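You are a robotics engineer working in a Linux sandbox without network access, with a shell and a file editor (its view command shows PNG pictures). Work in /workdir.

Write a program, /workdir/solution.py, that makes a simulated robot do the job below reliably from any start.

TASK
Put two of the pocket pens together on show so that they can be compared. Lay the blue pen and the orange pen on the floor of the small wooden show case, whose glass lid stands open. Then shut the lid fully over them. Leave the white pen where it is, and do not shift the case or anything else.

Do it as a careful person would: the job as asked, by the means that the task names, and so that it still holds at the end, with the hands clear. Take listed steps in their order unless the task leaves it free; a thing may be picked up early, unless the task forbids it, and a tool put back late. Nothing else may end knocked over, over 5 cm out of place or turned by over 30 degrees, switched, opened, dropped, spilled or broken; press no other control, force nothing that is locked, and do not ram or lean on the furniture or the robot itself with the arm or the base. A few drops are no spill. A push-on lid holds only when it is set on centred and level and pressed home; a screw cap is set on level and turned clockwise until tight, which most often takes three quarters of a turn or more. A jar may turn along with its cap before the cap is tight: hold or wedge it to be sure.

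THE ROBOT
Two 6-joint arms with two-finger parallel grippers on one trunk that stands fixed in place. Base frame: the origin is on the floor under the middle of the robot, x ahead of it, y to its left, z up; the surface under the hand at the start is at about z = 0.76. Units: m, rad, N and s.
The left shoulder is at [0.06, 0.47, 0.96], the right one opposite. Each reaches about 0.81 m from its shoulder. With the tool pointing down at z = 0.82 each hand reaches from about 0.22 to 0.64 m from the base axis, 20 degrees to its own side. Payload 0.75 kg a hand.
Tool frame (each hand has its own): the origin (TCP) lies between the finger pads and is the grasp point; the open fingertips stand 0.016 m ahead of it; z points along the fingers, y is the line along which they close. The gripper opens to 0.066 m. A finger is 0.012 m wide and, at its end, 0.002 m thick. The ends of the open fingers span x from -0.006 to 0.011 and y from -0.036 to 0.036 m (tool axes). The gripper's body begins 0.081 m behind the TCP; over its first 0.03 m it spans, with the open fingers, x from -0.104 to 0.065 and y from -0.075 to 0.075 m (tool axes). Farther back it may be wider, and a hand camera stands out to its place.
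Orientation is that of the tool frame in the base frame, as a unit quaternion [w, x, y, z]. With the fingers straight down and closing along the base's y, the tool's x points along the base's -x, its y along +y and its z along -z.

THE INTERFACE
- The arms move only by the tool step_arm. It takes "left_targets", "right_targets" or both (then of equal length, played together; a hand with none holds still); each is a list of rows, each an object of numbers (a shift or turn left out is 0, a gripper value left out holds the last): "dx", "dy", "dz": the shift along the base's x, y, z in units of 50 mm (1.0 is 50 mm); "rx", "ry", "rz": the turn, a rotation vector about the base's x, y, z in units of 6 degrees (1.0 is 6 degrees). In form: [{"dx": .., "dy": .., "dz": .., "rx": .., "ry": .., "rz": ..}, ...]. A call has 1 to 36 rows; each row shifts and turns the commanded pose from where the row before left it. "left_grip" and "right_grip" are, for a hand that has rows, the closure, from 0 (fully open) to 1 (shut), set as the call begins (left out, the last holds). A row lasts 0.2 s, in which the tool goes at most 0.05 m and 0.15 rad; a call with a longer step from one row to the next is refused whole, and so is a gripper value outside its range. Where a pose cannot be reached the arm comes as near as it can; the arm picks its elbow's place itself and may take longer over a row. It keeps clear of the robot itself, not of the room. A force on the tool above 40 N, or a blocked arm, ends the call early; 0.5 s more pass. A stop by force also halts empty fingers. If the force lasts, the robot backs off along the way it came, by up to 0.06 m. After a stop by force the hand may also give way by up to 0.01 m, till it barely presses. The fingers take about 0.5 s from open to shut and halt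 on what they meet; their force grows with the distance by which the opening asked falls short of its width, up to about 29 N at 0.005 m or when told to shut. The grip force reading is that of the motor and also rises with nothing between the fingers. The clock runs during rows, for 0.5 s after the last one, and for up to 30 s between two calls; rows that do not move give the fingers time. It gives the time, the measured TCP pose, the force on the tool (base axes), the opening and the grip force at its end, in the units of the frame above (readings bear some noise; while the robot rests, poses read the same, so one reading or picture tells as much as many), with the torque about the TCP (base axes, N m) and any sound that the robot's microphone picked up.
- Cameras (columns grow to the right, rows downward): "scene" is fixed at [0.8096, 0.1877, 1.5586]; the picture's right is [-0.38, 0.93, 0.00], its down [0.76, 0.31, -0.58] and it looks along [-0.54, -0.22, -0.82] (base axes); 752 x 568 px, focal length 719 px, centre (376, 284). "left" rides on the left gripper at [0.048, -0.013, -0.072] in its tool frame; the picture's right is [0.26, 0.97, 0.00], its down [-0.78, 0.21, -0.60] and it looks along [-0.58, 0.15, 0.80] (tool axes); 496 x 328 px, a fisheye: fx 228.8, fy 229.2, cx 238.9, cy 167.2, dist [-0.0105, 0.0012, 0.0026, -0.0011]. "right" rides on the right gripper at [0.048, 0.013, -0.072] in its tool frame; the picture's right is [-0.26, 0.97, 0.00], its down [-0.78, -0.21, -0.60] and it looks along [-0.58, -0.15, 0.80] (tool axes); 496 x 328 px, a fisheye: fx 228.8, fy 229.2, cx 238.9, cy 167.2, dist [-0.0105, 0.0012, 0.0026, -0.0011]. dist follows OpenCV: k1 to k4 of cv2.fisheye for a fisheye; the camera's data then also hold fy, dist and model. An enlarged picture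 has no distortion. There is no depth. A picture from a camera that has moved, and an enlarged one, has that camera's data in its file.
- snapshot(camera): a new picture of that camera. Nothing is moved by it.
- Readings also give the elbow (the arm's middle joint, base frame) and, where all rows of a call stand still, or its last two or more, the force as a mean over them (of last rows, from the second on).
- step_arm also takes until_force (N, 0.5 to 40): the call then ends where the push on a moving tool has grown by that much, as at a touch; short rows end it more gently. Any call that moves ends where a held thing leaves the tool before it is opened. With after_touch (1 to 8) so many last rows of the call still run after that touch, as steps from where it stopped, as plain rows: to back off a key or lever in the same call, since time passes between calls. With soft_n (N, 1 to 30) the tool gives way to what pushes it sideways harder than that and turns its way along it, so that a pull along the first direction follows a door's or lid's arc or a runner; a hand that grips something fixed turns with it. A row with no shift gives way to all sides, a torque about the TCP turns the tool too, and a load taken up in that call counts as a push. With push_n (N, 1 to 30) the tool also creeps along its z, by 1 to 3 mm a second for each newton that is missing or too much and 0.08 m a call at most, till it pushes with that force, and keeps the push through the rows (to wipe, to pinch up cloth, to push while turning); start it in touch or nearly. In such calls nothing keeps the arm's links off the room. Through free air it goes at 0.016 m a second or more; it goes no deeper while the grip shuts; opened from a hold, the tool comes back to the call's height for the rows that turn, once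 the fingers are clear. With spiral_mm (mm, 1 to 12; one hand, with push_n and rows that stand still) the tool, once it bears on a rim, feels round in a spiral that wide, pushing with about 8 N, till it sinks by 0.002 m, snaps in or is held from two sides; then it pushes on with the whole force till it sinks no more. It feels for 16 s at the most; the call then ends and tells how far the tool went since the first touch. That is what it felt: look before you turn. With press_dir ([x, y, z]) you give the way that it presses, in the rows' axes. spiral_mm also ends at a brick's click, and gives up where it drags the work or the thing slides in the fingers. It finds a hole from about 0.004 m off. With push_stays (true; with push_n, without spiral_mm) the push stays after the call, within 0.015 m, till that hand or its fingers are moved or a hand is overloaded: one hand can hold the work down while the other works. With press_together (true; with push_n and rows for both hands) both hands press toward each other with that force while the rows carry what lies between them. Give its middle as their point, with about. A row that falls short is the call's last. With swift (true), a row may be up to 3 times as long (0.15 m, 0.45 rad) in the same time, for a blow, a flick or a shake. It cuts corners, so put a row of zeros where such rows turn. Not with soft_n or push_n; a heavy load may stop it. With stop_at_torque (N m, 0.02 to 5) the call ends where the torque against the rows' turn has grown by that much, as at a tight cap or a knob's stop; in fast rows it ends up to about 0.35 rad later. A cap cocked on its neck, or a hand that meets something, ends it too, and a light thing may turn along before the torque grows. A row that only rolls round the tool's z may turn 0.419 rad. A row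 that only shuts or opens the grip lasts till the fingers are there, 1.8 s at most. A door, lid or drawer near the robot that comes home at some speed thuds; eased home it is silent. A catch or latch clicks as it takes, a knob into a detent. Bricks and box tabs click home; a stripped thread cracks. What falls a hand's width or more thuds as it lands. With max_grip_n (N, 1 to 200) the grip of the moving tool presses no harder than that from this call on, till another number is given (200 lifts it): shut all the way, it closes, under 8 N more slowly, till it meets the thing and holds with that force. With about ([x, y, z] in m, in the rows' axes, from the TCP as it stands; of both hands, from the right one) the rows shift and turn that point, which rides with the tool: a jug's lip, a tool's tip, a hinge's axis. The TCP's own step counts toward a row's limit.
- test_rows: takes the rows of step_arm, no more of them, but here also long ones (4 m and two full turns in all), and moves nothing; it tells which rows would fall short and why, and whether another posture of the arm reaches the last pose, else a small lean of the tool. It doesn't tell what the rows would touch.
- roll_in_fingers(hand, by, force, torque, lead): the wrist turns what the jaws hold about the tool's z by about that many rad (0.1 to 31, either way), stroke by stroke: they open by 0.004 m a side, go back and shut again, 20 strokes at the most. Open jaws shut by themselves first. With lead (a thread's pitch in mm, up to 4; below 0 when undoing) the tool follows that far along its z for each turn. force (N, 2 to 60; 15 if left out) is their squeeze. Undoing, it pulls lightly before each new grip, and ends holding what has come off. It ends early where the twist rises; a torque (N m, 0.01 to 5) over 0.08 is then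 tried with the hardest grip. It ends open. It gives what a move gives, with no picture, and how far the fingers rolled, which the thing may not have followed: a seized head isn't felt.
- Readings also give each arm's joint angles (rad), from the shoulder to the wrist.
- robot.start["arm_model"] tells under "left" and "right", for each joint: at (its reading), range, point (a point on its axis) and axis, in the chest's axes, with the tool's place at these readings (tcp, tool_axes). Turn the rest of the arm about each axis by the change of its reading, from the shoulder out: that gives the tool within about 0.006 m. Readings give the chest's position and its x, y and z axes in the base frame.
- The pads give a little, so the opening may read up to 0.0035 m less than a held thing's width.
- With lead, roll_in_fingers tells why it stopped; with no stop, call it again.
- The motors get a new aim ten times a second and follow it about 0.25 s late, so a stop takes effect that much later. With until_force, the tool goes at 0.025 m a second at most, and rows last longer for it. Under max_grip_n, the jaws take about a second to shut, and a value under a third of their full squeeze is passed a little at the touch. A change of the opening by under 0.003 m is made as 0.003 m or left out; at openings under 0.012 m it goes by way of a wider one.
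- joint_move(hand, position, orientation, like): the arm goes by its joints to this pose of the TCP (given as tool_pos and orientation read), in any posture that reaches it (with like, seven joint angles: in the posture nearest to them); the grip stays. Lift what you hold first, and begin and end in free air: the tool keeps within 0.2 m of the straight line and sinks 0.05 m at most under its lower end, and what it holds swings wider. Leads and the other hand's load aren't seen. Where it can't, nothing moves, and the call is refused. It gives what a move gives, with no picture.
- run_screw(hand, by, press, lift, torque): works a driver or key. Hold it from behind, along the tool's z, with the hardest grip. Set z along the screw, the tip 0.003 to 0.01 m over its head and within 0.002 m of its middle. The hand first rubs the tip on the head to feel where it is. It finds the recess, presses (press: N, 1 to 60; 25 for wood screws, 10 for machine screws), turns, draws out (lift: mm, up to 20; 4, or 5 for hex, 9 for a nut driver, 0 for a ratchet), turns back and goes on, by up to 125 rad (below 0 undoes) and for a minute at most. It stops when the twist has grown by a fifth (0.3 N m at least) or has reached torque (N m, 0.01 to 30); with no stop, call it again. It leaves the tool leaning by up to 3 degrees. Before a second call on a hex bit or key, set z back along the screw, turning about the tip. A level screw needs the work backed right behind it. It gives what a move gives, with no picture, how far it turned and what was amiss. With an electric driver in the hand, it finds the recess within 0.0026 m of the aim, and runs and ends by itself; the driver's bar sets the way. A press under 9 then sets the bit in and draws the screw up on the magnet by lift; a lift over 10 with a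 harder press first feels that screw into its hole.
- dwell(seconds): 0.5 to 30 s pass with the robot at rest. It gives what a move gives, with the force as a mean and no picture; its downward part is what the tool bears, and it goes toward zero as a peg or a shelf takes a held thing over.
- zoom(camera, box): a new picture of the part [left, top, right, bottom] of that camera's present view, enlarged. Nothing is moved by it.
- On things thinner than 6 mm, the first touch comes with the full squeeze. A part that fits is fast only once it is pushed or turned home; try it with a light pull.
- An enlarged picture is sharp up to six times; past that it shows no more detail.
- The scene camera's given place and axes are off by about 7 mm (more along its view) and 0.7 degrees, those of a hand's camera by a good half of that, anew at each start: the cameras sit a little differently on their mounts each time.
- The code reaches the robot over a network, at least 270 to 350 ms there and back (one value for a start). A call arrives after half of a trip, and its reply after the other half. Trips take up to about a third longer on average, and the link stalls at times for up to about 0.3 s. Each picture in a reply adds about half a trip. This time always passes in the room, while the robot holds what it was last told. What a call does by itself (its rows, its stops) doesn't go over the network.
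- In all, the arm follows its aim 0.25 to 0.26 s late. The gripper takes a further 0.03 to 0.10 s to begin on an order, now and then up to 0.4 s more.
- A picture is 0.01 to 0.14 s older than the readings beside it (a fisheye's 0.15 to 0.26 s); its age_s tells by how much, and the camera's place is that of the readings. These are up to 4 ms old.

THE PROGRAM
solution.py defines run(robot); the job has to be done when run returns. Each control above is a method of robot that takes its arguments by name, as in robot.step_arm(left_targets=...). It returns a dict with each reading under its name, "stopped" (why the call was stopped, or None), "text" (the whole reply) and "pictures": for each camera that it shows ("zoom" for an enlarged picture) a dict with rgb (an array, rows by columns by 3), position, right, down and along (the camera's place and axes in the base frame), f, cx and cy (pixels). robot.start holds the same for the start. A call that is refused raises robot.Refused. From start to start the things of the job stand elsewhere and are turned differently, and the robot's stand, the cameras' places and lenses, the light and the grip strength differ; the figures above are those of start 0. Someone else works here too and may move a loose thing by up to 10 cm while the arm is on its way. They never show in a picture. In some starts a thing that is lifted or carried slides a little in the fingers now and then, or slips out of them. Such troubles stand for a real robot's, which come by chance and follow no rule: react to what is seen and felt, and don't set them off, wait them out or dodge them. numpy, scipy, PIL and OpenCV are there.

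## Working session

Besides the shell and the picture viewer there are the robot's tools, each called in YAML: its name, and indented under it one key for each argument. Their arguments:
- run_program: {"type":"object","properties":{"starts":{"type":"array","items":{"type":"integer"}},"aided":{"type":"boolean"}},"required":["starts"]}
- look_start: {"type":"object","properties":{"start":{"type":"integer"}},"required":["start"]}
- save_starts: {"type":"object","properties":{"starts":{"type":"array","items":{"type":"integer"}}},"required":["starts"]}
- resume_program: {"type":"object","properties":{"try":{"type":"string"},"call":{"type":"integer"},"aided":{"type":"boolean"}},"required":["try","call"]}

Start 0 reads:
t: 0.0
left_tool_pos: [0.2789, 0.0796, 1.0844]
left_orientation: [-0.003, 0.001, 1.0, 0.005]
left_contact_force: [0.2, 0.4, -0.8]
left_wrist_torque: [0.03, -0.01, -0.01]
left_opening: 0.066
left_grasp_force: 0.0
left_joint angles: [1.059, 0.34, 0.0, 1.025, 0.002, 1.791, 1.058]
left_elbow: [0.137, 0.3341, 1.2228]
right_tool_pos: [0.366, -0.2009, 1.0106]
right_orientation: [-0.006, -0.001, 1.0, -0.004]
right_contact_force: [0.4, 0.1, -0.2]
right_wrist_torque: [0.03, -0.04, -0.01]
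right_opening: 0.066
right_grasp_force: 0.0
right_joint angles: [0.719, 0.182, 0.0, 1.504, 0.003, 1.471, 0.717]
right_elbow: [0.1441, -0.3961, 1.2439]
chest position: [-0.0, -0.0, 0.96]
chest axes: [[1.0, -0.0002, 0.0], [0.0002, 1.0, 0.0], [0.0, 0.0, 1.0]]
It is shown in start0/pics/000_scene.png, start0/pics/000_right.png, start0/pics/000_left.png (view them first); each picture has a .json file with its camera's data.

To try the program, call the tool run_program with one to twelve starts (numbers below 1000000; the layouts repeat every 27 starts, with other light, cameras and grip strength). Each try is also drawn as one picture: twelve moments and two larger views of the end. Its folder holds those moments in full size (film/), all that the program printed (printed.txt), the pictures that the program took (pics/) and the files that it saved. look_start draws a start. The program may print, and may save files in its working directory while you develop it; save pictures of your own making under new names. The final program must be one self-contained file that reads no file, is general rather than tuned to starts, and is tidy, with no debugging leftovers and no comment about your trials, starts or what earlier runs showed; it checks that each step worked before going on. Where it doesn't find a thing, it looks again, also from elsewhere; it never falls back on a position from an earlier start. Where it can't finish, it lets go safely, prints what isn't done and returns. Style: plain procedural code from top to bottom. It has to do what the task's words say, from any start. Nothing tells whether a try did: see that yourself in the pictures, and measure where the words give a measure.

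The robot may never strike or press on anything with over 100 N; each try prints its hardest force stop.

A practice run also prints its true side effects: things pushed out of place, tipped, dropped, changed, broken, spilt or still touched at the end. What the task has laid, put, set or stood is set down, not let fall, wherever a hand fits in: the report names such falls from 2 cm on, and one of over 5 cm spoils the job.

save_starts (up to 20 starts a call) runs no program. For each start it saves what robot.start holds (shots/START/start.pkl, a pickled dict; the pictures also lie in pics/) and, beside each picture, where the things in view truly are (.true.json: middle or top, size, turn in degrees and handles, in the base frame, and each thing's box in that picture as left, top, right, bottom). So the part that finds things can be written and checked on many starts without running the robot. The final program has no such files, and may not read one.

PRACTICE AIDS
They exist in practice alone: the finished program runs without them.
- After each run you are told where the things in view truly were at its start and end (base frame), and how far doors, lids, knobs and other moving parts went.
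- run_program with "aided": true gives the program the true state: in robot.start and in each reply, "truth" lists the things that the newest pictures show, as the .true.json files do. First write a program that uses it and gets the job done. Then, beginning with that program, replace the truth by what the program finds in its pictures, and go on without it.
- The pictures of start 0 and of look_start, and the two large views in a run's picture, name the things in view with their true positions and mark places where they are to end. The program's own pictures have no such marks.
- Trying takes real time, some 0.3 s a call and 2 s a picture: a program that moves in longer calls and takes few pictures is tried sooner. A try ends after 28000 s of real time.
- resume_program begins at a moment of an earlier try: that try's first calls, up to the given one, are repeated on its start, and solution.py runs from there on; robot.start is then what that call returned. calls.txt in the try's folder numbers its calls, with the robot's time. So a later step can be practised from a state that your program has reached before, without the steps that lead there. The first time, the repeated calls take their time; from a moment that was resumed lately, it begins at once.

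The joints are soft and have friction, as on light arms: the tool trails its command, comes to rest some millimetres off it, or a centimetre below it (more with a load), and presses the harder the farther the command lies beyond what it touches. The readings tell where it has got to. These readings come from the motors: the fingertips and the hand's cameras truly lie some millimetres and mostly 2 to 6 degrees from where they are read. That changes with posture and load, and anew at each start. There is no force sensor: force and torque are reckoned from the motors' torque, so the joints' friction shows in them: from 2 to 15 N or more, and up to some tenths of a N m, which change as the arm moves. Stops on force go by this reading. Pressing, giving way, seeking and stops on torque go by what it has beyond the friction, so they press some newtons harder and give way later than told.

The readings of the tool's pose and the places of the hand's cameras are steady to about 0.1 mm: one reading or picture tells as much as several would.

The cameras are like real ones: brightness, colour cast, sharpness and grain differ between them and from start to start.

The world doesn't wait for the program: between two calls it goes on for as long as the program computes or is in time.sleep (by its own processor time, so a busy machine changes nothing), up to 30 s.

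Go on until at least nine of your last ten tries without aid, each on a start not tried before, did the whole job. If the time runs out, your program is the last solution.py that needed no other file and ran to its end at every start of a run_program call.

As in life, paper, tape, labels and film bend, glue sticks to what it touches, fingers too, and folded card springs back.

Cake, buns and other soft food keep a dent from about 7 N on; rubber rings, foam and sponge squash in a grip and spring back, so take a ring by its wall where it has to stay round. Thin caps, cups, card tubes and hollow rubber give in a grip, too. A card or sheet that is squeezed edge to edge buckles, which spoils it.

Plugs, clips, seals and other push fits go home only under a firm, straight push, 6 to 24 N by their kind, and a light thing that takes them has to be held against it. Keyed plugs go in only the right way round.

```bash
cd /workdir; ls -laR . | head -50; cat start0/pics/*.json; nproc; free -g; python3 -c "import cv2, scipy, numpy, sys; print(cv2.__version__, scipy.__version__, numpy.__version__, sys.version)"
```

```text
.:
total 16
drwxr-xr-x  4 agent agent 4096 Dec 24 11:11 .
drwxr-xr-x 22 root  root  4096 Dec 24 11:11 ..
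drwxr-xr-x  2 agent agent 4096 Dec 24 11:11 pics
drwxr-xr-x  3 agent agent 4096 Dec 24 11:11 start0

./pics:
total 8
drwxr-xr-x 2 agent agent 4096 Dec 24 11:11 .
drwxr-xr-x 4 agent agent 4096 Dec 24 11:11 ..

./start0:
total 12
drwxr-xr-x 3 agent agent 4096 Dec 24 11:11 .
drwxr-xr-x 4 agent agent 4096 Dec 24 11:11 ..
drwxr-xr-x 2 agent agent 4096 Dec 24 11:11 pics

./start0/pics:
total 1232
drwxr-xr-x 2 agent agent   4096 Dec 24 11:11 .
drwxr-xr-x 3 agent agent   4096 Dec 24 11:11 ..
-rw-r--r-- 1 agent agent    275 Jan  1  1970 000_left.json
-rw-r--r-- 1 agent agent 272628 Jan  1  1970 000_left.png
-rw-r--r-- 1 agent agent    277 Jan  1  1970 000_right.json
-rw-r--r-- 1 agent agent 246445 Jan  1  1970 000_right.png
-rw-r--r-- 1 agent agent    194 Jan  1  1970 000_scene.json
-rw-r--r-- 1 agent agent 713473 Jan  1  1970 000_scene.png
{"position": [0.2312, 0.0664, 1.1567], "right": [-0.2533, 0.9673, 0.0122], "down": [0.7812, 0.1971, 0.5924], "along": [0.5707, 0.1595, -0.8055], "f": 228.8, "cx": 238.9, "cy": 167.2, "fy": 229.2, "dist": [-0.0105, 0.0012, 0.0026, -0.0011], "model": "fisheye", "age_s": 0.222}{"position": [0.3191, -0.1873, 1.0825], "right": [0.2567, 0.9664, -0.0101], "down": [0.7833, -0.2018, 0.588], "along": [0.5662, -0.1589, -0.8088], "f": 228.8, "cx": 238.9, "cy": 167.2, "fy": 229.2, "dist": [-0.0105, 0.0012, 0.0026, -0.0011], "model": "fisheye", "age_s": 0.229}{"position": [0.8096, 0.1877, 1.5586], "right": [-0.3762, 0.9265, 0.0], "down": [0.756, 0.307, -0.578], "along": [-0.5356, -0.2175, -0.816], "f": 718.9, "cx": 376.0, "cy": 284.0, "age_s": 0.037}2
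               total        used        free      shared  buff/cache   available
Mem:               3           0           3           0           0           3
Swap:              0           0           0
4.12.0 1.16.1 2.3.5 3.13.15 (main, Aug  5 2026, 12:25:43) [GCC 15.3.0]
```

View /workdir/start0/pics/000_scene.png

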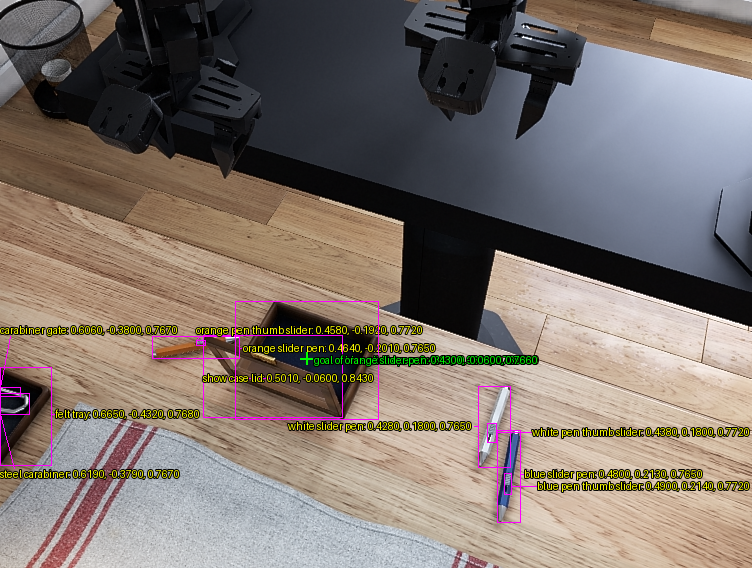

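View /workdir/start0/pics/000_right.png

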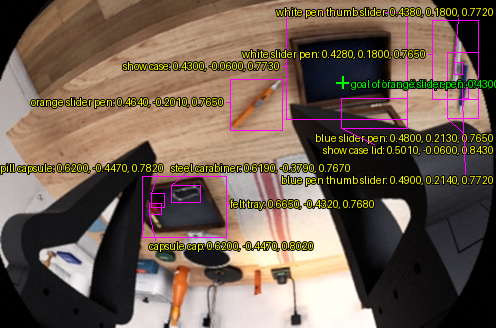

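View /workdir/start0/pics/000_left.png

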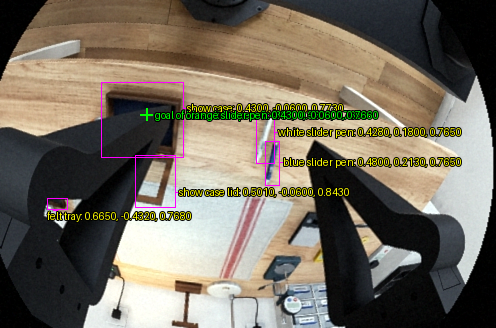

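save_starts:
  starts: [0,1,2,3,4,5,6,7,8,9,10,11,12,13,14,15,16,17,18,19]

```text
shots/0: start.pkl, pics/000_scene.true.json, pics/000_right.true.json, pics/000_left.true.json
shots/1: start.pkl, pics/000_scene.true.json, pics/000_right.true.json, pics/000_left.true.json
shots/2: start.pkl, pics/000_scene.true.json, pics/000_right.true.json, pics/000_left.true.json
shots/3: start.pkl, pics/000_scene.true.json, pics/000_right.true.json, pics/000_left.true.json
shots/4: start.pkl, pics/000_scene.true.json, pics/000_right.true.json, pics/000_left.true.json
shots/5: start.pkl, pics/000_scene.true.json, pics/000_right.true.json, pics/000_left.true.json
shots/6: start.pkl, pics/000_scene.true.json, pics/000_right.true.json, pics/000_left.true.json
shots/7: start.pkl, pics/000_scene.true.json, pics/000_right.true.json, pics/000_left.true.json
shots/8: start.pkl, pics/000_scene.true.json, pics/000_right.true.json, pics/000_left.true.json
shots/9: start.pkl, pics/000_scene.true.json, pics/000_right.true.json, pics/000_left.true.json
shots/10: start.pkl, pics/000_scene.true.json, pics/000_right.true.json, pics/000_left.true.json
shots/11: start.pkl, pics/000_scene.true.json, pics/000_right.true.json, pics/000_left.true.json
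shots/12: start.pkl, pics/000_scene.true.json, pics/000_right.true.json, pics/000_left.true.json
shots/13: start.pkl, pics/000_scene.true.json, pics/000_right.true.json, pics/000_left.true.json
shots/14: start.pkl, pics/000_scene.true.json, pics/000_right.true.json, pics/000_left.true.json
shots/15: start.pkl, pics/000_scene.true.json, pics/000_right.true.json, pics/000_left.true.json
shots/16: start.pkl, pics/000_scene.true.json, pics/000_right.true.json, pics/000_left.true.json
shots/17: start.pkl, pics/000_scene.true.json, pics/000_right.true.json, pics/000_left.true.json
shots/18: start.pkl, pics/000_scene.true.json, pics/000_right.true.json, pics/000_left.true.json
shots/19: start.pkl, pics/000_scene.true.json, pics/000_right.true.json, pics/000_left.true.json
```

```bash
cd /workdir; ls -R shots/0; cat shots/0/pics/000_scene.true.json; echo; python3 -c "
import pickle
s=pickle.load(open('shots/0/start.pkl','rb'))
for k,v in s.items():
    if k=='pictures':
        for c,p in v.items(): print(c,{a:(b if a!='rgb' else b.shape) for a,b in p.items()})
    else: print(k,repr(v))
"
```

```text
shots/0:
pics
start.pkl

shots/0/pics:
000_left.json
000_left.png
000_left.true.json
000_right.json
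000_right.png
000_right.true.json
000_scene.json
000_scene.png
000_scene.true.json
{"time_s": 0.0, "things": [{"name": "blue slider pen", "centre": [0.48, 0.213, 0.765], "size": [0.108, 0.012, 0.011], "yaw": 6.0, "tilt": 0, "foot_top_z": [0.76, 0.771], "box": [497, 430, 520, 522]}, {"name": "show case floor", "top": [0.43, -0.06, 0.766], "size": [0.128, 0.094], "yaw": -90.0}, {"name": "orange slider pen", "centre": [0.464, -0.201, 0.765], "size": [0.108, 0.012, 0.011], "yaw": 125.0, "tilt": 0, "foot_top_z": [0.76, 0.771], "box": [152, 336, 239, 358]}, {"name": "show case lid", "centre": [0.501, -0.06, 0.843], "handles": [[0.512, -0.06, 0.905]], "moves": "turns", "axis": [0.0, 1.0, 0.0], "pivot": [0.487, -0.06, 0.786], "now": 100.0, "shut_open": [0.0, 100.0], "box": [203, 335, 342, 417]}, {"name": "orange pen thumb slider", "centre": [0.458, -0.192, 0.772], "handles": [[0.46, -0.194, 0.774]], "moves": "slides", "axis": [-0.57, 0.82, 0.0], "now": 0.0, "shut_open": [0.0, 0.008], "box": [196, 340, 205, 345]}, {"name": "show case", "centre": [0.43, -0.06, 0.773], "size": [0.146, 0.112, 0.026], "yaw": -90.0, "tilt": 0, "foot_top_z": [0.76, 0.786], "box": [235, 301, 378, 419]}, {"name": "white slider pen", "centre": [0.428, 0.18, 0.765], "size": [0.108, 0.012, 0.011], "yaw": 0.0, "tilt": 0, "foot_top_z": [0.76, 0.771], "box": [478, 386, 510, 467]}, {"name": "white pen thumb slider", "centre": [0.438, 0.18, 0.772], "handles": [[0.436, 0.18, 0.774]], "moves": "slides", "axis": [1.0, 0.0, 0.0], "now": 0.0, "shut_open": [0.0, 0.008], "box": [487, 423, 496, 442]}, {"name": "carabiner gate", "centre": [0.606, -0.38, 0.767], "handles": [[0.605, -0.386, 0.767]], "moves": "turns", "axis": [0.0, 0.0, 1.0], "pivot": [0.605, -0.363, 0.767], "now": -0.0, "shut_open": [0.0, 32.0], "box": [0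, 387, 20, 396]}, {"name": "steel carabiner", "centre": [0.619, -0.379, 0.767], "size": [0.073, 0.037, 0.008], "yaw": -82.0, "tilt": 0, "foot_top_z": [0.763, 0.771], "box": [0, 393, 29, 414]}, {"name": "blue pen thumb slider", "centre": [0.49, 0.214, 0.772], "handles": [[0.488, 0.214, 0.774]], "moves": "slides", "axis": [0.99, 0.11, 0.0], "now": 0.0, "shut_open": [0.0, 0.008], "box": [504, 473, 511, 494]}, {"name": "capsule cap", "centre": [0.62, -0.447, 0.802], "size": [0.023, 0.023, 0.014], "yaw": -90.0, "tilt": 0, "foot_top_z": [0.795, 0.808]}, {"name": "pill capsule", "centre": [0.62, -0.447, 0.782], "size": [0.022, 0.022, 0.037], "yaw": -90.0, "tilt": 0, "foot_top_z": [0.764, 0.801]}, {"name": "felt tray", "centre": [0.665, -0.432, 0.768], "size": [0.205, 0.16, 0.016], "yaw": -90.0, "tilt": 0, "foot_top_z": [0.76, 0.776], "box": [0, 367, 51, 465]}]}
stopped None
text 't: 0.0\nleft_tool_pos: [0.2789, 0.0796, 1.0844]\nleft_orientation: [-0.003, 0.001, 1.0, 0.005]\nleft_contact_force: [0.2, 0.4, -0.8]\nleft_wrist_torque: [0.03, -0.01, -0.01]\nleft_opening: 0.066\nleft_grasp_force: 0.0\nleft_joint angles: [1.059, 0.34, 0.0, 1.025, 0.002, 1.791, 1.058]\nleft_elbow: [0.137, 0.3341, 1.2228]\nright_tool_pos: [0.366, -0.2009, 1.0106]\nright_orientation: [-0.006, -0.001, 1.0, -0.004]\nright_contact_force: [0.4, 0.1, -0.2]\nright_wrist_torque: [0.03, -0.04, -0.01]\nright_opening: 0.066\nright_grasp_force: 0.0\nright_joint angles: [0.719, 0.182, 0.0, 1.504, 0.003, 1.471, 0.717]\nright_elbow: [0.1441, -0.3961, 1.2439]\nchest position: [-0.0, -0.0, 0.96]\nchest axes: [[1.0, -0.0002, 0.0], [0.0002, 1.0, 0.0], [0.0, 0.0, 1.0]]'
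t 0.0
left_tool_pos [0.2789, 0.0796, 1.0844]
left_orientation [-0.003, 0.001, 1.0, 0.005]
left_contact_force [0.2, 0.4, -0.8]
left_wrist_torque [0.03, -0.01, -0.01]
left_opening 0.066
left_grasp_force 0.0
left_joint angles [1.059, 0.34, 0.0, 1.025, 0.002, 1.791, 1.058]
left_elbow [0.137, 0.3341, 1.2228]
right_tool_pos [0.366, -0.2009, 1.0106]
right_orientation [-0.006, -0.001, 1.0, -0.004]
right_contact_force [0.4, 0.1, -0.2]
right_wrist_torque [0.03, -0.04, -0.01]
right_opening 0.066
right_grasp_force 0.0
right_joint angles [0.719, 0.182, 0.0, 1.504, 0.003, 1.471, 0.717]
right_elbow [0.1441, -0.3961, 1.2439]
chest position [-0.0, -0.0, 0.96]
chest axes [[1.0, -0.0002, 0.0], [0.0002, 1.0, 0.0], [0.0, 0.0, 1.0]]
scene {'position': array([0.8096, 0.1877, 1.5586]), 'right': array([-0.3762,  0.9265,  0.    ]), 'down': array([ 0.756,  0.307, -0.578]), 'along': array([-0.5356, -0.2175, -0.816 ]), 'f': 718.9, 'cx': 376.0, 'cy': 284.0, 'age_s': 0.037, 'rgb': (568, 752, 3)}
right {'position': array([ 0.3191, -0.1873,  1.0825]), 'right': array([ 0.2567,  0.9664, -0.0101]), 'down': array([ 0.7833, -0.2018,  0.588 ]), 'along': array([ 0.5662, -0.1589, -0.8088]), 'f': 228.8, 'cx': 238.9, 'cy': 167.2, 'fy': 229.2, 'dist': array([-0.0105,  0.0012,  0.0026, -0.0011]), 'model': 'fisheye', 'age_s': 0.229, 'rgb': (328, 496, 3)}
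left {'position': array([0.2312, 0.0664, 1.1567]), 'right': array([-0.2533,  0.9673,  0.0122]), 'down': array([0.7812, 0.1971, 0.5924]), 'along': array([ 0.5707,  0.1595, -0.8055]), 'f': 228.8, 'cx': 238.9, 'cy': 167.2, 'fy': 229.2, 'dist': array([-0.0105,  0.0012,  0.0026, -0.0011]), 'model': 'fisheye', 'age_s': 0.222, 'rgb': (328, 496, 3)}
arm_model {'left': {'at': [1.05907, 0.34121, 0.0, 1.02398, 0.00227, 1.79001, 1.05784], 'range': [[-3.05433, 3.05433], [-1.81514, 1.22173], [0.0, 0.0], [0.03491, 3.10669], [-3.05433, 3.05433], [-1.8326, 2.19911], [-3.05433, 3.05433]], 'point': [[0.06, 0.47, -0.0481], [0.06, 0.47, 0.0], [0.06, 0.47, 0.0], [0.1366, 0.3336, 0.2628], [0.2325, 0.1629, 0.3036], [0.2804, 0.0775, 0.3241], [0.2795, 0.0786, 0.2193]], 'axis': [[0.0, 0.0, -1.0], [0.8719, 0.4897, 0.0], [0.0, 0.0, 0.0], [0.8719, 0.4897, 0.0], [-0.4793, 0.8535, -0.2043], [0.8721, 0.4893, -0.0022], [0.0085, -0.0108, 0.9999]], 'slides': [False, False, False, False, False, False, False], 'tcp': [0.2788, 0.0796, 0.1243], 'tool_axes': [[-1.0, 0.0009, 0.0078], [0.001, 0.9999, 0.0107], [-0.0077, 0.0107, -0.9999]]}, 'right': {'at': [0.71977, 0.18064, 0.0, 1.50378, 0.00367, 1.47166, 0.71733], 'range': [[-3.05433, 3.05433], [-1.81514, 1.22173], [0.0, 0.0], [0.03491, 3.10669], [-3.05433, 3.05433], [-1.8326, 2.19911], [-3.05433, 3.05433]], 'point': [[0.06, -0.47, -0.048], [0.06, -0.47, 0.0], [0.06, -0.47, 0.0], [0.1446, -0.3959, 0.2844], [0.294, -0.2649, 0.2617], [0.3687, -0.1994, 0.2504], [0.3673, -0.2001, 0.1457]], 'axis': [[0.0, 0.0, 1.0], [-0.6592, 0.752, 0.0], [0.0, 0.0, 0.0], [-0.6592, 0.752, 0.0], [0.7471, 0.655, -0.1134], [-0.6589, 0.7522, 0.0037], [-0.0134, -0.0068, -0.9999]], 'slides': [False, False, False, False, False, False, False], 'tcp': [0.3661, -0.2007, 0.0507], 'tool_axes': [[-0.9999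, -0.0013, 0.0126], [-0.0014, 1.0, -0.0067], [-0.0126, -0.0068, -0.9999]]}}
```

View /workdir/shots/0/pics/000_scene.png

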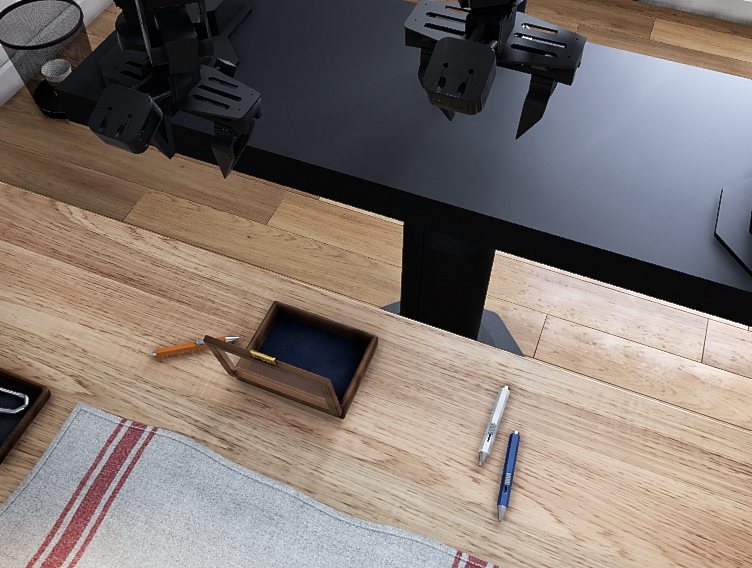

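save_starts:
  starts: [20,21,22,23,24,25,26,27,28,29,30,31,32,33,34,35,36,37,38,39]

```text
shots/20: start.pkl, pics/000_scene.true.json, pics/000_right.true.json, pics/000_left.true.json
shots/21: start.pkl, pics/000_scene.true.json, pics/000_right.true.json, pics/000_left.true.json
shots/22: start.pkl, pics/000_scene.true.json, pics/000_right.true.json, pics/000_left.true.json
shots/23: start.pkl, pics/000_scene.true.json, pics/000_right.true.json, pics/000_left.true.json
shots/24: start.pkl, pics/000_scene.true.json, pics/000_right.true.json, pics/000_left.true.json
shots/25: start.pkl, pics/000_scene.true.json, pics/000_right.true.json, pics/000_left.true.json
shots/26: start.pkl, pics/000_scene.true.json, pics/000_right.true.json, pics/000_left.true.json
shots/27: start.pkl, pics/000_scene.true.json, pics/000_right.true.json, pics/000_left.true.json
shots/28: start.pkl, pics/000_scene.true.json, pics/000_right.true.json, pics/000_left.true.json
shots/29: start.pkl, pics/000_scene.true.json, pics/000_right.true.json, pics/000_left.true.json
shots/30: start.pkl, pics/000_scene.true.json, pics/000_right.true.json, pics/000_left.true.json
shots/31: start.pkl, pics/000_scene.true.json, pics/000_right.true.json, pics/000_left.true.json
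shots/32: start.pkl, pics/000_scene.true.json, pics/000_right.true.json, pics/000_left.true.json
shots/33: start.pkl, pics/000_scene.true.json, pics/000_right.true.json, pics/000_left.true.json
shots/34: start.pkl, pics/000_scene.true.json, pics/000_right.true.json, pics/000_left.true.json
shots/35: start.pkl, pics/000_scene.true.json, pics/000_right.true.json, pics/000_left.true.json
shots/36: start.pkl, pics/000_scene.true.json, pics/000_right.true.json, pics/000_left.true.json
shots/37: start.pkl, pics/000_scene.true.json, pics/000_right.true.json, pics/000_left.true.json
shots/38: start.pkl, pics/000_scene.true.json, pics/000_right.true.json, pics/000_left.true.json
shots/39: start.pkl, pics/000_scene.true.json, pics/000_right.true.json, pics/000_left.true.json
```

```bash
cd /workdir; mkdir -p dev; cat > dev/summ.py <<'E'
import json,pickle,glob,os,numpy as np
from PIL import Image
ids=sorted(int(os.path.basename(d)) for d in glob.glob('shots/*'))
for i in ids:
    T={}
    for c in ['scene','left','right']:
        for t in json.load(open(f'shots/{i}/pics/000_{c}.true.json'))['things']: T.setdefault(t['name'],t)
    s=pickle.load(open(f'shots/{i}/start.pkl','rb'))
    o=f'{i:2d} '
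    for n in ['blue slider pen','orange slider pen','white slider pen','show case']:
        t=T.get(n)
        o+=f"{n[:4]} {t['centre']} {t['yaw']:5.0f} " if t else f'{n[:4]} none '
    print(o, T['show case']['size'], T['blue slider pen']['size'])
    l=T['show case lid']; print('     lid',l['centre'],l['handles'],l['axis'],l['pivot'],l['now'],'| cam',s['pictures']['scene']['position'],s['pictures']['scene']['f'], 'L',s['left_tool_pos'],'R',s['right_tool_pos'])
    print('     ',[ (n,t['centre']) for n,t in T.items() if 'pen' not in n and 'show' not in n and 'centre' in t])
E
python3 dev/summ.py
```

```text
 0 blue [0.48, 0.213, 0.765]     6 oran [0.464, -0.201, 0.765]   125 whit [0.428, 0.18, 0.765]     0 show [0.43, -0.06, 0.773]   -90  [0.146, 0.112, 0.026] [0.108, 0.012, 0.011]
     lid [0.501, -0.06, 0.843] [[0.512, -0.06, 0.905]] [0.0, 1.0, 0.0] [0.487, -0.06, 0.786] 100.0 | cam [0.8096 0.1877 1.5586] 718.9 L [0.2789, 0.0796, 1.0844] R [0.366, -0.2009, 1.0106]
      [('carabiner gate', [0.606, -0.38, 0.767]), ('steel carabiner', [0.619, -0.379, 0.767]), ('capsule cap', [0.62, -0.447, 0.802]), ('pill capsule', [0.62, -0.447, 0.782]), ('felt tray', [0.665, -0.432, 0.768])]
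 1 blue [0.353, 0.219, 0.765]    60 oran [0.37, -0.157, 0.765]    27 whit [0.328, 0.301, 0.765]     0 show [0.33, 0.061, 0.773]   -90  [0.146, 0.112, 0.026] [0.108, 0.012, 0.011]
     lid [0.401, 0.061, 0.843] [[0.412, 0.061, 0.905]] [0.0, 1.0, 0.0] [0.387, 0.061, 0.786] 100.0 | cam [-0.2609  0.4333  1.4608] 780.3 L [0.3788, 0.2528, 1.0527] R [0.2829, -0.0607, 1.0569]
      [('carabiner gate', [0.506, -0.18, 0.767]), ('capsule cap', [0.52, -0.247, 0.802]), ('steel carabiner', [0.519, -0.179, 0.767]), ('pill capsule', [0.52, -0.247, 0.782]), ('striped linen tea towel', [0.691, 0.2, 0.761]), ('yellow fob light', [0.517, -0.289, 0.768]), ('felt tray', [0.565, -0.232, 0.768])]
 2 blue [0.338, 0.166, 0.765]    24 oran [0.482, -0.179, 0.765]   -54 whit [0.378, 0.266, 0.765]     0 show [0.38, 0.026, 0.773]   -90  [0.146, 0.112, 0.026] [0.108, 0.012, 0.011]
     lid [0.451, 0.026, 0.843] [[0.462, 0.026, 0.905]] [0.0, 1.0, 0.0] [0.437, 0.026, 0.786] 100.0 | cam [ 1.0131 -0.5729  2.2205] 780.3 L [0.3786, 0.1792, 1.0106] R [0.378, -0.1796, 1.0112]
      [('tare key', [0.576, 0.216, 0.777]), ('scale power key', [0.58, 0.284, 0.777]), ('pocket scale', [0.622, 0.248, 0.769]), ('check weight', [0.645, 0.34, 0.772]), ('striped linen tea towel', [0.741, -0.15, 0.761]), ('steel setting block', [0.658, 0.415, 0.765])]
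 3 blue [0.531, 0.163, 0.765]    -6 oran [0.44, -0.211, 0.765]   -93 whit [0.476, 0.24, 0.765]     0 show [0.478, 0.0, 0.773]   -90  [0.146, 0.112, 0.026] [0.108, 0.012, 0.011]
     lid [0.549, 0.0, 0.843] [[0.56, 0.0, 0.905]] [0.0, 1.0, 0.0] [0.535, 0.0, 0.786] 100.0 | cam [0.5587 0.3714 1.6023] 731.4 L [0.3317, 0.1236, 1.0106] R [0.3632, -0.2073, 1.0309]
      []
 4 blue [0.396, 0.118, 0.765]   153 oran [0.341, -0.115, 0.765]   -77 whit [0.428, 0.207, 0.765]     0 show [0.43, -0.033, 0.773]   -90  [0.146, 0.112, 0.026] [0.108, 0.012, 0.011]
     lid [0.501, -0.033, 0.843] [[0.512, -0.033, 0.905]] [0.0, 1.0, 0.0] [0.487, -0.033, 0.786] 100.0 | cam [0.8154 0.2152 1.4159] 780.3 L [0.3428, 0.09, 1.0097] R [0.3644, -0.2054, 1.0474]
      [('pocket scale', [0.672, 0.198, 0.769])]
 5 blue [0.48, 0.142, 0.765]  -114 oran [0.345, -0.189, 0.765]   -34 whit [0.378, 0.189, 0.765]     0 show [0.38, -0.051, 0.773]   -90  [0.146, 0.112, 0.026] [0.108, 0.012, 0.011]
     lid [0.451, -0.051, 0.843] [[0.462, -0.051, 0.905]] [0.0, 1.0, 0.0] [0.437, -0.051, 0.786] 100.0 | cam [0.8748 0.1888 1.4274] 722.4 L [0.3413, 0.0944, 1.0446] R [0.3967, -0.2709, 1.037]
      [('carabiner gate', [0.556, -0.38, 0.767]), ('capsule cap', [0.57, -0.447, 0.802]), ('steel carabiner', [0.569, -0.379, 0.767]), ('pill capsule', [0.57, -0.447, 0.782]), ('felt tray', [0.615, -0.432, 0.768]), ('yellow fob light', [0.567, -0.489, 0.768]), ('fob light button', [0.576, -0.494, 0.773])]
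 6 blue [0.39, 0.194, 0.765]   -11 oran [0.372, -0.2, 0.765]    65 whit [0.378, 0.231, 0.765]     0 show [0.38, -0.009, 0.773]   -90  [0.146, 0.112, 0.026] [0.108, 0.012, 0.011]
     lid [0.451, -0.009, 0.843] [[0.462, -0.009, 0.905]] [0.0, 1.0, 0.0] [0.437, -0.009, 0.786] 100.0 | cam [ 0.9385 -0.5339  1.6936] 780.3 L [0.3144, 0.1638, 1.0727] R [0.2748, -0.0923, 1.0704]
      [('tare key', [0.576, 0.316, 0.777])]
 7 blue [0.485, 0.169, 0.765]   156 oran [0.512, -0.212, 0.765]   120 whit [0.478, 0.216, 0.765]     0 show [0.48, -0.024, 0.773]   -90  [0.146, 0.112, 0.026] [0.108, 0.012, 0.011]
     lid [0.551, -0.024, 0.843] [[0.562, -0.024, 0.905]] [0.0, 1.0, 0.0] [0.537, -0.024, 0.786] 100.0 | cam [ 0.344  -0.5907  1.5191] 728.0 L [0.3202, 0.1518, 1.032] R [0.3142, -0.1645, 1.0953]
      [('tare key', [0.676, 0.216, 0.777])]
 8 blue [0.272, 0.156, 0.765]    32 oran [0.386, -0.181, 0.765]    27 whit [0.328, 0.21, 0.765]     0 show [0.33, -0.03, 0.773]   -90  [0.146, 0.112, 0.026] [0.108, 0.012, 0.011]
     lid [0.401, -0.03, 0.843] [[0.412, -0.03, 0.905]] [0.0, 1.0, 0.0] [0.387, -0.03, 0.786] 100.0 | cam [ 0.7283 -0.0434  1.5654] 780.3 L [0.3332, 0.1207, 1.0099] R [0.3562, -0.2191, 1.067]
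      [('tare key', [0.526, 0.166, 0.777]), ('scale power key', [0.53, 0.234, 0.777]), ('pocket scale', [0.572, 0.198, 0.769]), ('check weight', [0.595, 0.29, 0.772]), ('gauge zero key', [0.747, 0.175, 0.908]), ('gauge power key', [0.747, 0.195, 0.908])]
 9 blue [0.36, 0.206, 0.765]   -68 oran [0.353, -0.148, 0.765]    49 whit [0.378, 0.306, 0.765]     0 show [0.38, 0.066, 0.773]   -90  [0.146, 0.112, 0.026] [0.108, 0.012, 0.011]
     lid [0.451, 0.066, 0.843] [[0.462, 0.066, 0.905]] [0.0, 1.0, 0.0] [0.437, 0.066, 0.786] 100.0 | cam [ 0.756  -0.2516  1.4708] 775.0 L [0.3672, 0.2007, 1.0362] R [0.3482, -0.0627, 1.0096]
      [('carabiner gate', [0.556, -0.23, 0.767]), ('steel carabiner', [0.569, -0.229, 0.767]), ('capsule cap', [0.57, -0.297, 0.802]), ('pill capsule', [0.57, -0.297, 0.782]), ('felt tray', [0.615, -0.282, 0.768]), ('yellow fob light', [0.567, -0.339, 0.768]), ('fob light button', [0.576, -0.344, 0.773])]
10 blue [0.313, 0.161, 0.765]   -10 oran [0.473, -0.147, 0.765]   -57 whit [0.378, 0.264, 0.765]     0 show [0.38, 0.024, 0.773]   -90  [0.146, 0.112, 0.026] [0.108, 0.012, 0.011]
     lid [0.451, 0.024, 0.843] [[0.462, 0.024, 0.905]] [0.0, 1.0, 0.0] [0.437, 0.024, 0.786] 100.0 | cam [0.7165 0.266  1.5609] 780.3 L [0.3185, 0.155, 1.0383] R [0.2725, -0.0982, 1.0872]
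      [('pocket scale', [0.622, 0.248, 0.769])]
11 blue [0.483, 0.212, 0.765]    79 oran [0.406, -0.14, 0.765]  -101 whit [0.428, 0.306, 0.765]     0 show [0.43, 0.066, 0.773]   -90  [0.146, 0.112, 0.026] [0.108, 0.012, 0.011]
     lid [0.501, 0.066, 0.843] [[0.512, 0.066, 0.905]] [0.0, 1.0, 0.0] [0.487, 0.066, 0.786] 100.0 | cam [ 0.8916 -0.3153  1.3445] 697.8 L [0.294, 0.1977, 1.1378] R [0.2843, -0.0567, 1.0703]
      []
12 blue [0.482, 0.216, 0.765]  -129 oran [0.358, -0.158, 0.765]   -54 whit [0.443, 0.29, 0.765]     0 show [0.445, 0.05, 0.773]   -90  [0.146, 0.112, 0.026] [0.108, 0.012, 0.011]
     lid [0.516, 0.05, 0.843] [[0.527, 0.05, 0.905]] [0.0, 1.0, 0.0] [0.502, 0.05, 0.786] 100.0 | cam [0.8581 0.0516 1.5054] 780.3 L [0.3192, 0.1525, 1.0468] R [0.335, -0.1139, 1.048]
      [('carabiner gate', [0.556, -0.33, 0.767]), ('steel carabiner', [0.569, -0.329, 0.767]), ('capsule cap', [0.57, -0.397, 0.802])]
13 blue [0.512, 0.129, 0.765]   -44 oran [0.42, -0.185, 0.765]  -125 whit [0.478, 0.192, 0.765]     0 show [0.48, -0.048, 0.773]   -90  [0.146, 0.112, 0.026] [0.108, 0.012, 0.011]
     lid [0.551, -0.048, 0.843] [[0.562, -0.048, 0.905]] [0.0, 1.0, 0.0] [0.537, -0.048, 0.786] 100.0 | cam [ 0.8011 -0.175   1.5382] 780.3 L [0.3449, 0.0827, 1.0397] R [0.3638, -0.2058, 1.0113]
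      [('tare key', [0.676, 0.216, 0.777])]
14 blue [0.33, 0.184, 0.765]   160 oran [0.314, -0.095, 0.765]    -5 whit [0.432, 0.29, 0.765]     0 show [0.434, 0.05, 0.773]   -90  [0.146, 0.112, 0.026] [0.108, 0.012, 0.011]
     lid [0.505, 0.05, 0.843] [[0.516, 0.05, 0.905]] [0.0, 1.0, 0.0] [0.491, 0.05, 0.786] 100.0 | cam [-0.0985  0.3991  1.4823] 780.3 L [0.3102, 0.1709, 1.0563] R [0.3474, -0.069, 1.0325]
      [('carabiner gate', [0.556, -0.33, 0.767]), ('steel carabiner', [0.569, -0.329, 0.767])]
15 blue [0.312, 0.1, 0.765]  -173 oran [0.426, -0.246, 0.765]  -121 whit [0.378, 0.171, 0.765]     0 show [0.38, -0.069, 0.773]   -90  [0.146, 0.112, 0.026] [0.108, 0.012, 0.011]
     lid [0.451, -0.069, 0.843] [[0.462, -0.069, 0.905]] [0.0, 1.0, 0.0] [0.437, -0.069, 0.786] 100.0 | cam [ 0.776  -0.4047  1.4682] 686.9 L [0.287, 0.0437, 1.0631] R [0.3327, -0.2541, 1.0989]
      [('tare key', [0.576, 0.116, 0.777]), ('scale power key', [0.58, 0.184, 0.777])]
16 blue [0.333, 0.14, 0.765]  -159 oran [0.453, -0.192, 0.765]   -90 whit [0.378, 0.266, 0.765]     0 show [0.38, 0.026, 0.773]   -90  [0.146, 0.112, 0.026] [0.108, 0.012, 0.011]
     lid [0.451, 0.026, 0.843] [[0.462, 0.026, 0.905]] [0.0, 1.0, 0.0] [0.437, 0.026, 0.786] 100.0 | cam [ 0.7009 -0.2734  1.5687] 672.0 L [0.3123, 0.1678, 1.0663] R [0.3288, -0.1311, 1.0109]
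      [('capsule cap', [0.57, -0.297, 0.802]), ('steel carabiner', [0.569, -0.229, 0.767]), ('pill capsule', [0.57, -0.297, 0.782]), ('yellow fob light', [0.567, -0.339, 0.768]), ('felt tray', [0.615, -0.282, 0.768]), ('brass whistle', [0.64, -0.349, 0.769])]
17 blue [0.326, 0.101, 0.765]    57 oran [0.303, -0.14, 0.765]  -101 whit [0.43, 0.29, 0.765]     0 show [0.432, 0.05, 0.773]   -90  [0.146, 0.112, 0.026] [0.108, 0.012, 0.011]
     lid [0.503, 0.05, 0.843] [[0.514, 0.05, 0.905]] [0.0, 1.0, 0.0] [0.489, 0.05, 0.786] 100.0 | cam [0.3591 0.6209 1.3608] 780.3 L [0.305, 0.1805, 1.1071] R [0.3321, -0.1235, 1.0439]
      [('carabiner gate', [0.556, -0.33, 0.767]), ('steel carabiner', [0.569, -0.329, 0.767]), ('capsule cap', [0.57, -0.397, 0.802]), ('pill capsule', [0.57, -0.397, 0.782])]
18 blue [0.51, 0.139, 0.765]   -24 oran [0.409, -0.194, 0.765]    33 whit [0.428, 0.19, 0.765]     0 show [0.43, -0.05, 0.773]   -90  [0.146, 0.112, 0.026] [0.108, 0.012, 0.011]
     lid [0.501, -0.05, 0.843] [[0.512, -0.05, 0.905]] [0.0, 1.0, 0.0] [0.487, -0.05, 0.786] 100.0 | cam [0.9254 0.102  1.4376] 706.1 L [0.3384, 0.1049, 1.0104] R [0.3253, -0.1395, 1.0105]
      [('carabiner gate', [0.606, -0.33, 0.767]), ('steel carabiner', [0.619, -0.329, 0.767]), ('capsule cap', [0.62, -0.397, 0.802])]
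19 blue [0.472, 0.243, 0.765]   -80 oran [0.455, -0.026, 0.765]    -9 whit [0.378, 0.352, 0.765]     0 show [0.38, 0.112, 0.773]   -90  [0.146, 0.112, 0.026] [0.108, 0.012, 0.011]
     lid [0.451, 0.112, 0.843] [[0.462, 0.112, 0.905]] [0.0, 1.0, 0.0] [0.437, 0.112, 0.786] 100.0 | cam [1.0031 0.3926 1.802 ] 780.3 L [0.3913, 0.3638, 1.1002] R [0.2846, -0.0561, 1.0671]
      [('pocket scale', [0.622, 0.448, 0.769])]
20 blue [0.336, 0.194, 0.765]    10 oran [0.43, -0.186, 0.765]   110 whit [0.378, 0.296, 0.765]     0 show [0.38, 0.056, 0.773]   -90  [0.146, 0.112, 0.026] [0.108, 0.012, 0.011]
     lid [0.451, 0.056, 0.843] [[0.462, 0.056, 0.905]] [0.0, 1.0, 0.0] [0.437, 0.056, 0.786] 100.0 | cam [ 0.8634 -0.2628  1.4146] 713.9 L [0.267, 0.1146, 1.0906] R [0.3357, -0.1136, 1.0107]
      []
21 blue [0.424, 0.203, 0.765]   157 oran [0.509, -0.197, 0.765]   127 whit [0.428, 0.257, 0.765]     0 show [0.43, 0.017, 0.773]   -90  [0.146, 0.112, 0.026] [0.108, 0.012, 0.011]
     lid [0.501, 0.017, 0.843] [[0.512, 0.017, 0.905]] [0.0, 1.0, 0.0] [0.487, 0.017, 0.786] 100.0 | cam [ 0.7651 -0.3776  1.5411] 621.0 L [0.3066, 0.1785, 1.1144] R [0.3387, -0.1026, 1.0313]
      [('carabiner gate', [0.606, -0.28, 0.767]), ('steel carabiner', [0.619, -0.279, 0.767]), ('capsule cap', [0.62, -0.347, 0.802])]
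22 blue [0.455, 0.195, 0.765]    68 oran [0.407, -0.199, 0.765]   148 whit [0.478, 0.272, 0.765]     0 show [0.48, 0.032, 0.773]   -90  [0.146, 0.112, 0.026] [0.108, 0.012, 0.011]
     lid [0.551, 0.032, 0.843] [[0.562, 0.032, 0.905]] [0.0, 1.0, 0.0] [0.537, 0.032, 0.786] 100.0 | cam [ 0.9878 -0.0177  1.3941] 780.3 L [0.3309, 0.1267, 1.034] R [0.3257, -0.1385, 1.0107]
      []
23 blue [0.368, 0.202, 0.765]  -140 oran [0.432, -0.13, 0.765]   -74 whit [0.328, 0.267, 0.765]     0 show [0.33, 0.027, 0.773]   -90  [0.146, 0.112, 0.026] [0.108, 0.012, 0.011]
     lid [0.401, 0.027, 0.843] [[0.412, 0.027, 0.905]] [0.0, 1.0, 0.0] [0.387, 0.027, 0.786] 100.0 | cam [-0.1886 -0.5021  1.3847] 780.3 L [0.3129, 0.1666, 1.0703] R [0.2798, -0.0762, 1.0809]
      [('steel carabiner', [0.519, -0.279, 0.767])]
24 blue [0.452, 0.137, 0.765]    91 oran [0.372, -0.103, 0.765]    27 whit [0.328, 0.272, 0.765]     0 show [0.33, 0.032, 0.773]   -90  [0.146, 0.112, 0.026] [0.108, 0.012, 0.011]
     lid [0.401, 0.032, 0.843] [[0.412, 0.032, 0.905]] [0.0, 1.0, 0.0] [0.387, 0.032, 0.786] 100.0 | cam [ 0.8008 -0.3358  1.3308] 741.2 L [0.3287, 0.1327, 1.0114] R [0.2667, -0.1135, 1.0711]
      [('tare key', [0.526, 0.266, 0.777]), ('scale power key', [0.53, 0.334, 0.777]), ('pocket scale', [0.572, 0.298, 0.769]), ('check weight', [0.595, 0.39, 0.772])]
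25 blue [0.32, 0.174, 0.765]   101 oran [0.451, -0.215, 0.765]    58 whit [0.378, 0.265, 0.765]     0 show [0.38, 0.025, 0.773]   -90  [0.146, 0.112, 0.026] [0.108, 0.012, 0.011]
     lid [0.451, 0.025, 0.843] [[0.462, 0.025, 0.905]] [0.0, 1.0, 0.0] [0.437, 0.025, 0.786] 100.0 | cam [0.9923 0.3538 1.8027] 780.3 L [0.324, 0.1436, 1.0388] R [0.3179, -0.1571, 1.0457]
      [('carabiner gate', [0.556, -0.23, 0.767]), ('capsule cap', [0.57, -0.297, 0.802]), ('steel carabiner', [0.569, -0.229, 0.767]), ('pill capsule', [0.57, -0.297, 0.782]), ('yellow fob light', [0.567, -0.339, 0.768]), ('fob light button', [0.576, -0.344, 0.773]), ('felt tray', [0.615, -0.282, 0.768])]
26 blue [0.418, 0.199, 0.765]     1 oran [0.501, -0.192, 0.765]    30 whit [0.428, 0.275, 0.765]     0 show [0.43, 0.035, 0.773]   -90  [0.146, 0.112, 0.026] [0.108, 0.012, 0.011]
     lid [0.501, 0.035, 0.843] [[0.512, 0.035, 0.905]] [0.0, 1.0, 0.0] [0.487, 0.035, 0.786] 100.0 | cam [ 0.7442 -0.4665  1.476 ] 654.9 L [0.3134, 0.1652, 1.0465] R [0.2623, -0.1243, 1.0942]
      []
27 blue [0.48, 0.213, 0.765]     6 oran [0.464, -0.201, 0.765]   125 whit [0.428, 0.18, 0.765]     0 show [0.43, -0.06, 0.773]   -90  [0.146, 0.112, 0.026] [0.108, 0.012, 0.011]
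     lid [0.501, -0.06, 0.843] [[0.512, -0.06, 0.905]] [0.0, 1.0, 0.0] [0.487, -0.06, 0.786] 100.0 | cam [ 1.0027 -0.0712  1.3686] 780.3 L [0.3388, 0.1023, 1.0099] R [0.3726, -0.189, 1.0107]
      [('steel carabiner', [0.619, -0.379, 0.767])]
28 blue [0.353, 0.219, 0.765]    60 oran [0.37, -0.157, 0.765]    27 whit [0.328, 0.301, 0.765]     0 show [0.33, 0.061, 0.773]   -90  [0.146, 0.112, 0.026] [0.108, 0.012, 0.011]
     lid [0.401, 0.061, 0.843] [[0.412, 0.061, 0.905]] [0.0, 1.0, 0.0] [0.387, 0.061, 0.786] 100.0 | cam [0.8046 0.0458 1.5042] 780.3 L [0.3173, 0.1581, 1.0744] R [0.3461, -0.0715, 1.0093]
      [('carabiner gate', [0.506, -0.18, 0.767]), ('steel carabiner', [0.519, -0.179, 0.767]), ('capsule cap', [0.52, -0.247, 0.802]), ('pill capsule', [0.52, -0.247, 0.782]), ('felt tray', [0.565, -0.232, 0.768]), ('yellow fob light', [0.517, -0.289, 0.768]), ('brass whistle', [0.59, -0.299, 0.769])]
29 blue [0.338, 0.166, 0.765]    24 oran [0.482, -0.179, 0.765]   -54 whit [0.378, 0.266, 0.765]     0 show [0.38, 0.026, 0.773]   -90  [0.146, 0.112, 0.026] [0.108, 0.012, 0.011]
     lid [0.451, 0.026, 0.843] [[0.462, 0.026, 0.905]] [0.0, 1.0, 0.0] [0.437, 0.026, 0.786] 100.0 | cam [ 0.9188 -0.4561  1.825 ] 780.3 L [0.3294, 0.1313, 1.0111] R [0.327, -0.1356, 1.0552]
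      [('tare key', [0.576, 0.216, 0.777]), ('scale power key', [0.58, 0.284, 0.777]), ('pocket scale', [0.622, 0.248, 0.769])]
30 blue [0.531, 0.163, 0.765]    -6 oran [0.44, -0.211, 0.765]   -93 whit [0.476, 0.24, 0.765]     0 show [0.478, 0.0, 0.773]   -90  [0.146, 0.112, 0.026] [0.108, 0.012, 0.011]
     lid [0.549, 0.0, 0.843] [[0.56, 0.0, 0.905]] [0.0, 1.0, 0.0] [0.535, 0.0, 0.786] 100.0 | cam [0.9542 0.1315 1.4627] 733.8 L [0.2623, 0.1246, 1.0921] R [0.3196, -0.1521, 1.0598]
      []
31 blue [0.396, 0.118, 0.765]   153 oran [0.341, -0.115, 0.765]   -77 whit [0.428, 0.207, 0.765]     0 show [0.43, -0.033, 0.773]   -90  [0.146, 0.112, 0.026] [0.108, 0.012, 0.011]
     lid [0.501, -0.033, 0.843] [[0.512, -0.033, 0.905]] [0.0, 1.0, 0.0] [0.487, -0.033, 0.786] 100.0 | cam [ 0.7277 -0.0474  1.5521] 780.3 L [0.3343, 0.1174, 1.045] R [0.3116, -0.1683, 1.0921]
      [('pocket scale', [0.672, 0.198, 0.769])]
32 blue [0.48, 0.142, 0.765]  -114 oran [0.345, -0.189, 0.765]   -34 whit [0.378, 0.189, 0.765]     0 show [0.38, -0.051, 0.773]   -90  [0.146, 0.112, 0.026] [0.108, 0.012, 0.011]
     lid [0.451, -0.051, 0.843] [[0.462, -0.051, 0.905]] [0.0, 1.0, 0.0] [0.437, -0.051, 0.786] 100.0 | cam [-0.2053 -0.4194  1.3905] 780.3 L [0.2831, 0.0627, 1.0688] R [0.3203, -0.1507, 1.0437]
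      [('carabiner gate', [0.556, -0.38, 0.767]), ('steel carabiner', [0.569, -0.379, 0.767])]
33 blue [0.39, 0.194, 0.765]   -11 oran [0.372, -0.2, 0.765]    65 whit [0.378, 0.231, 0.765]     0 show [0.38, -0.009, 0.773]   -90  [0.146, 0.112, 0.026] [0.108, 0.012, 0.011]
     lid [0.451, -0.009, 0.843] [[0.462, -0.009, 0.905]] [0.0, 1.0, 0.0] [0.437, -0.009, 0.786] 100.0 | cam [ 0.3796 -0.644   1.3984] 688.0 L [0.327, 0.1354, 1.0343] R [0.3137, -0.1646, 1.1047]
      [('tare key', [0.576, 0.316, 0.777]), ('scale power key', [0.58, 0.384, 0.777]), ('pocket scale', [0.622, 0.348, 0.769])]
34 blue [0.485, 0.169, 0.765]   156 oran [0.512, -0.212, 0.765]   120 whit [0.478, 0.216, 0.765]     0 show [0.48, -0.024, 0.773]   -90  [0.146, 0.112, 0.026] [0.108, 0.012, 0.011]
     lid [0.551, -0.024, 0.843] [[0.562, -0.024, 0.905]] [0.0, 1.0, 0.0] [0.537, -0.024, 0.786] 100.0 | cam [ 0.9981 -0.4783  1.7964] 780.3 L [0.3202, 0.1508, 1.0356] R [0.2707, -0.1049, 1.0786]
      [('tare key', [0.676, 0.216, 0.777])]
35 blue [0.272, 0.156, 0.765]    32 oran [0.386, -0.181, 0.765]    27 whit [0.328, 0.21, 0.765]     0 show [0.33, -0.03, 0.773]   -90  [0.146, 0.112, 0.026] [0.108, 0.012, 0.011]
     lid [0.401, -0.03, 0.843] [[0.412, -0.03, 0.905]] [0.0, 1.0, 0.0] [0.387, -0.03, 0.786] 100.0 | cam [ 0.8221 -0.2029  1.4414] 712.9 L [0.3441, 0.0856, 1.0422] R [0.3214, -0.1489, 1.0608]
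      [('tare key', [0.526, 0.166, 0.777]), ('scale power key', [0.53, 0.234, 0.777]), ('pocket scale', [0.572, 0.198, 0.769]), ('check weight', [0.595, 0.29, 0.772])]
36 blue [0.36, 0.206, 0.765]   -68 oran [0.353, -0.148, 0.765]    49 whit [0.378, 0.306, 0.765]     0 show [0.38, 0.066, 0.773]   -90  [0.146, 0.112, 0.026] [0.108, 0.012, 0.011]
     lid [0.451, 0.066, 0.843] [[0.462, 0.066, 0.905]] [0.0, 1.0, 0.0] [0.437, 0.066, 0.786] 100.0 | cam [-0.0366  0.4129  1.5495] 780.3 L [0.3974, 0.2075, 1.011] R [0.3401, -0.0973, 1.0321]
      [('carabiner gate', [0.556, -0.23, 0.767]), ('steel carabiner', [0.569, -0.229, 0.767]), ('capsule cap', [0.57, -0.297, 0.802]), ('pill capsule', [0.57, -0.297, 0.782]), ('felt tray', [0.615, -0.282, 0.768]), ('striped linen tea towel', [0.741, 0.15, 0.761]), ('yellow fob light', [0.567, -0.339, 0.768])]
37 blue [0.313, 0.161, 0.765]   -10 oran [0.473, -0.147, 0.765]   -57 whit [0.378, 0.264, 0.765]     0 show [0.38, 0.024, 0.773]   -90  [0.146, 0.112, 0.026] [0.108, 0.012, 0.011]
     lid [0.451, 0.024, 0.843] [[0.462, 0.024, 0.905]] [0.0, 1.0, 0.0] [0.437, 0.024, 0.786] 100.0 | cam [-0.215   0.4165  1.4005] 775.3 L [0.3164, 0.1595, 1.081] R [0.2772, -0.0839, 1.0738]
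      [('tare key', [0.576, 0.216, 0.777]), ('scale power key', [0.58, 0.284, 0.777]), ('pocket scale', [0.622, 0.248, 0.769])]
38 blue [0.483, 0.212, 0.765]    79 oran [0.406, -0.14, 0.765]  -101 whit [0.428, 0.306, 0.765]     0 show [0.43, 0.066, 0.773]   -90  [0.146, 0.112, 0.026] [0.108, 0.012, 0.011]
     lid [0.501, 0.066, 0.843] [[0.512, 0.066, 0.905]] [0.0, 1.0, 0.0] [0.487, 0.066, 0.786] 100.0 | cam [ 0.9771 -0.0206  1.3626] 780.3 L [0.3022, 0.1853, 1.0825] R [0.2854, -0.0505, 1.074]
      []
39 blue [0.482, 0.215, 0.765]  -129 oran [0.358, -0.158, 0.765]   -54 whit [0.443, 0.29, 0.765]     0 show [0.445, 0.05, 0.773]   -90  [0.146, 0.112, 0.026] [0.108, 0.012, 0.011]
     lid [0.516, 0.05, 0.843] [[0.527, 0.05, 0.905]] [0.0, 1.0, 0.0] [0.502, 0.05, 0.786] 100.0 | cam [ 0.907  -0.0546  1.4457] 780.3 L [0.2994, 0.1894, 1.0963] R [0.2787, -0.0784, 1.0626]
      []
```

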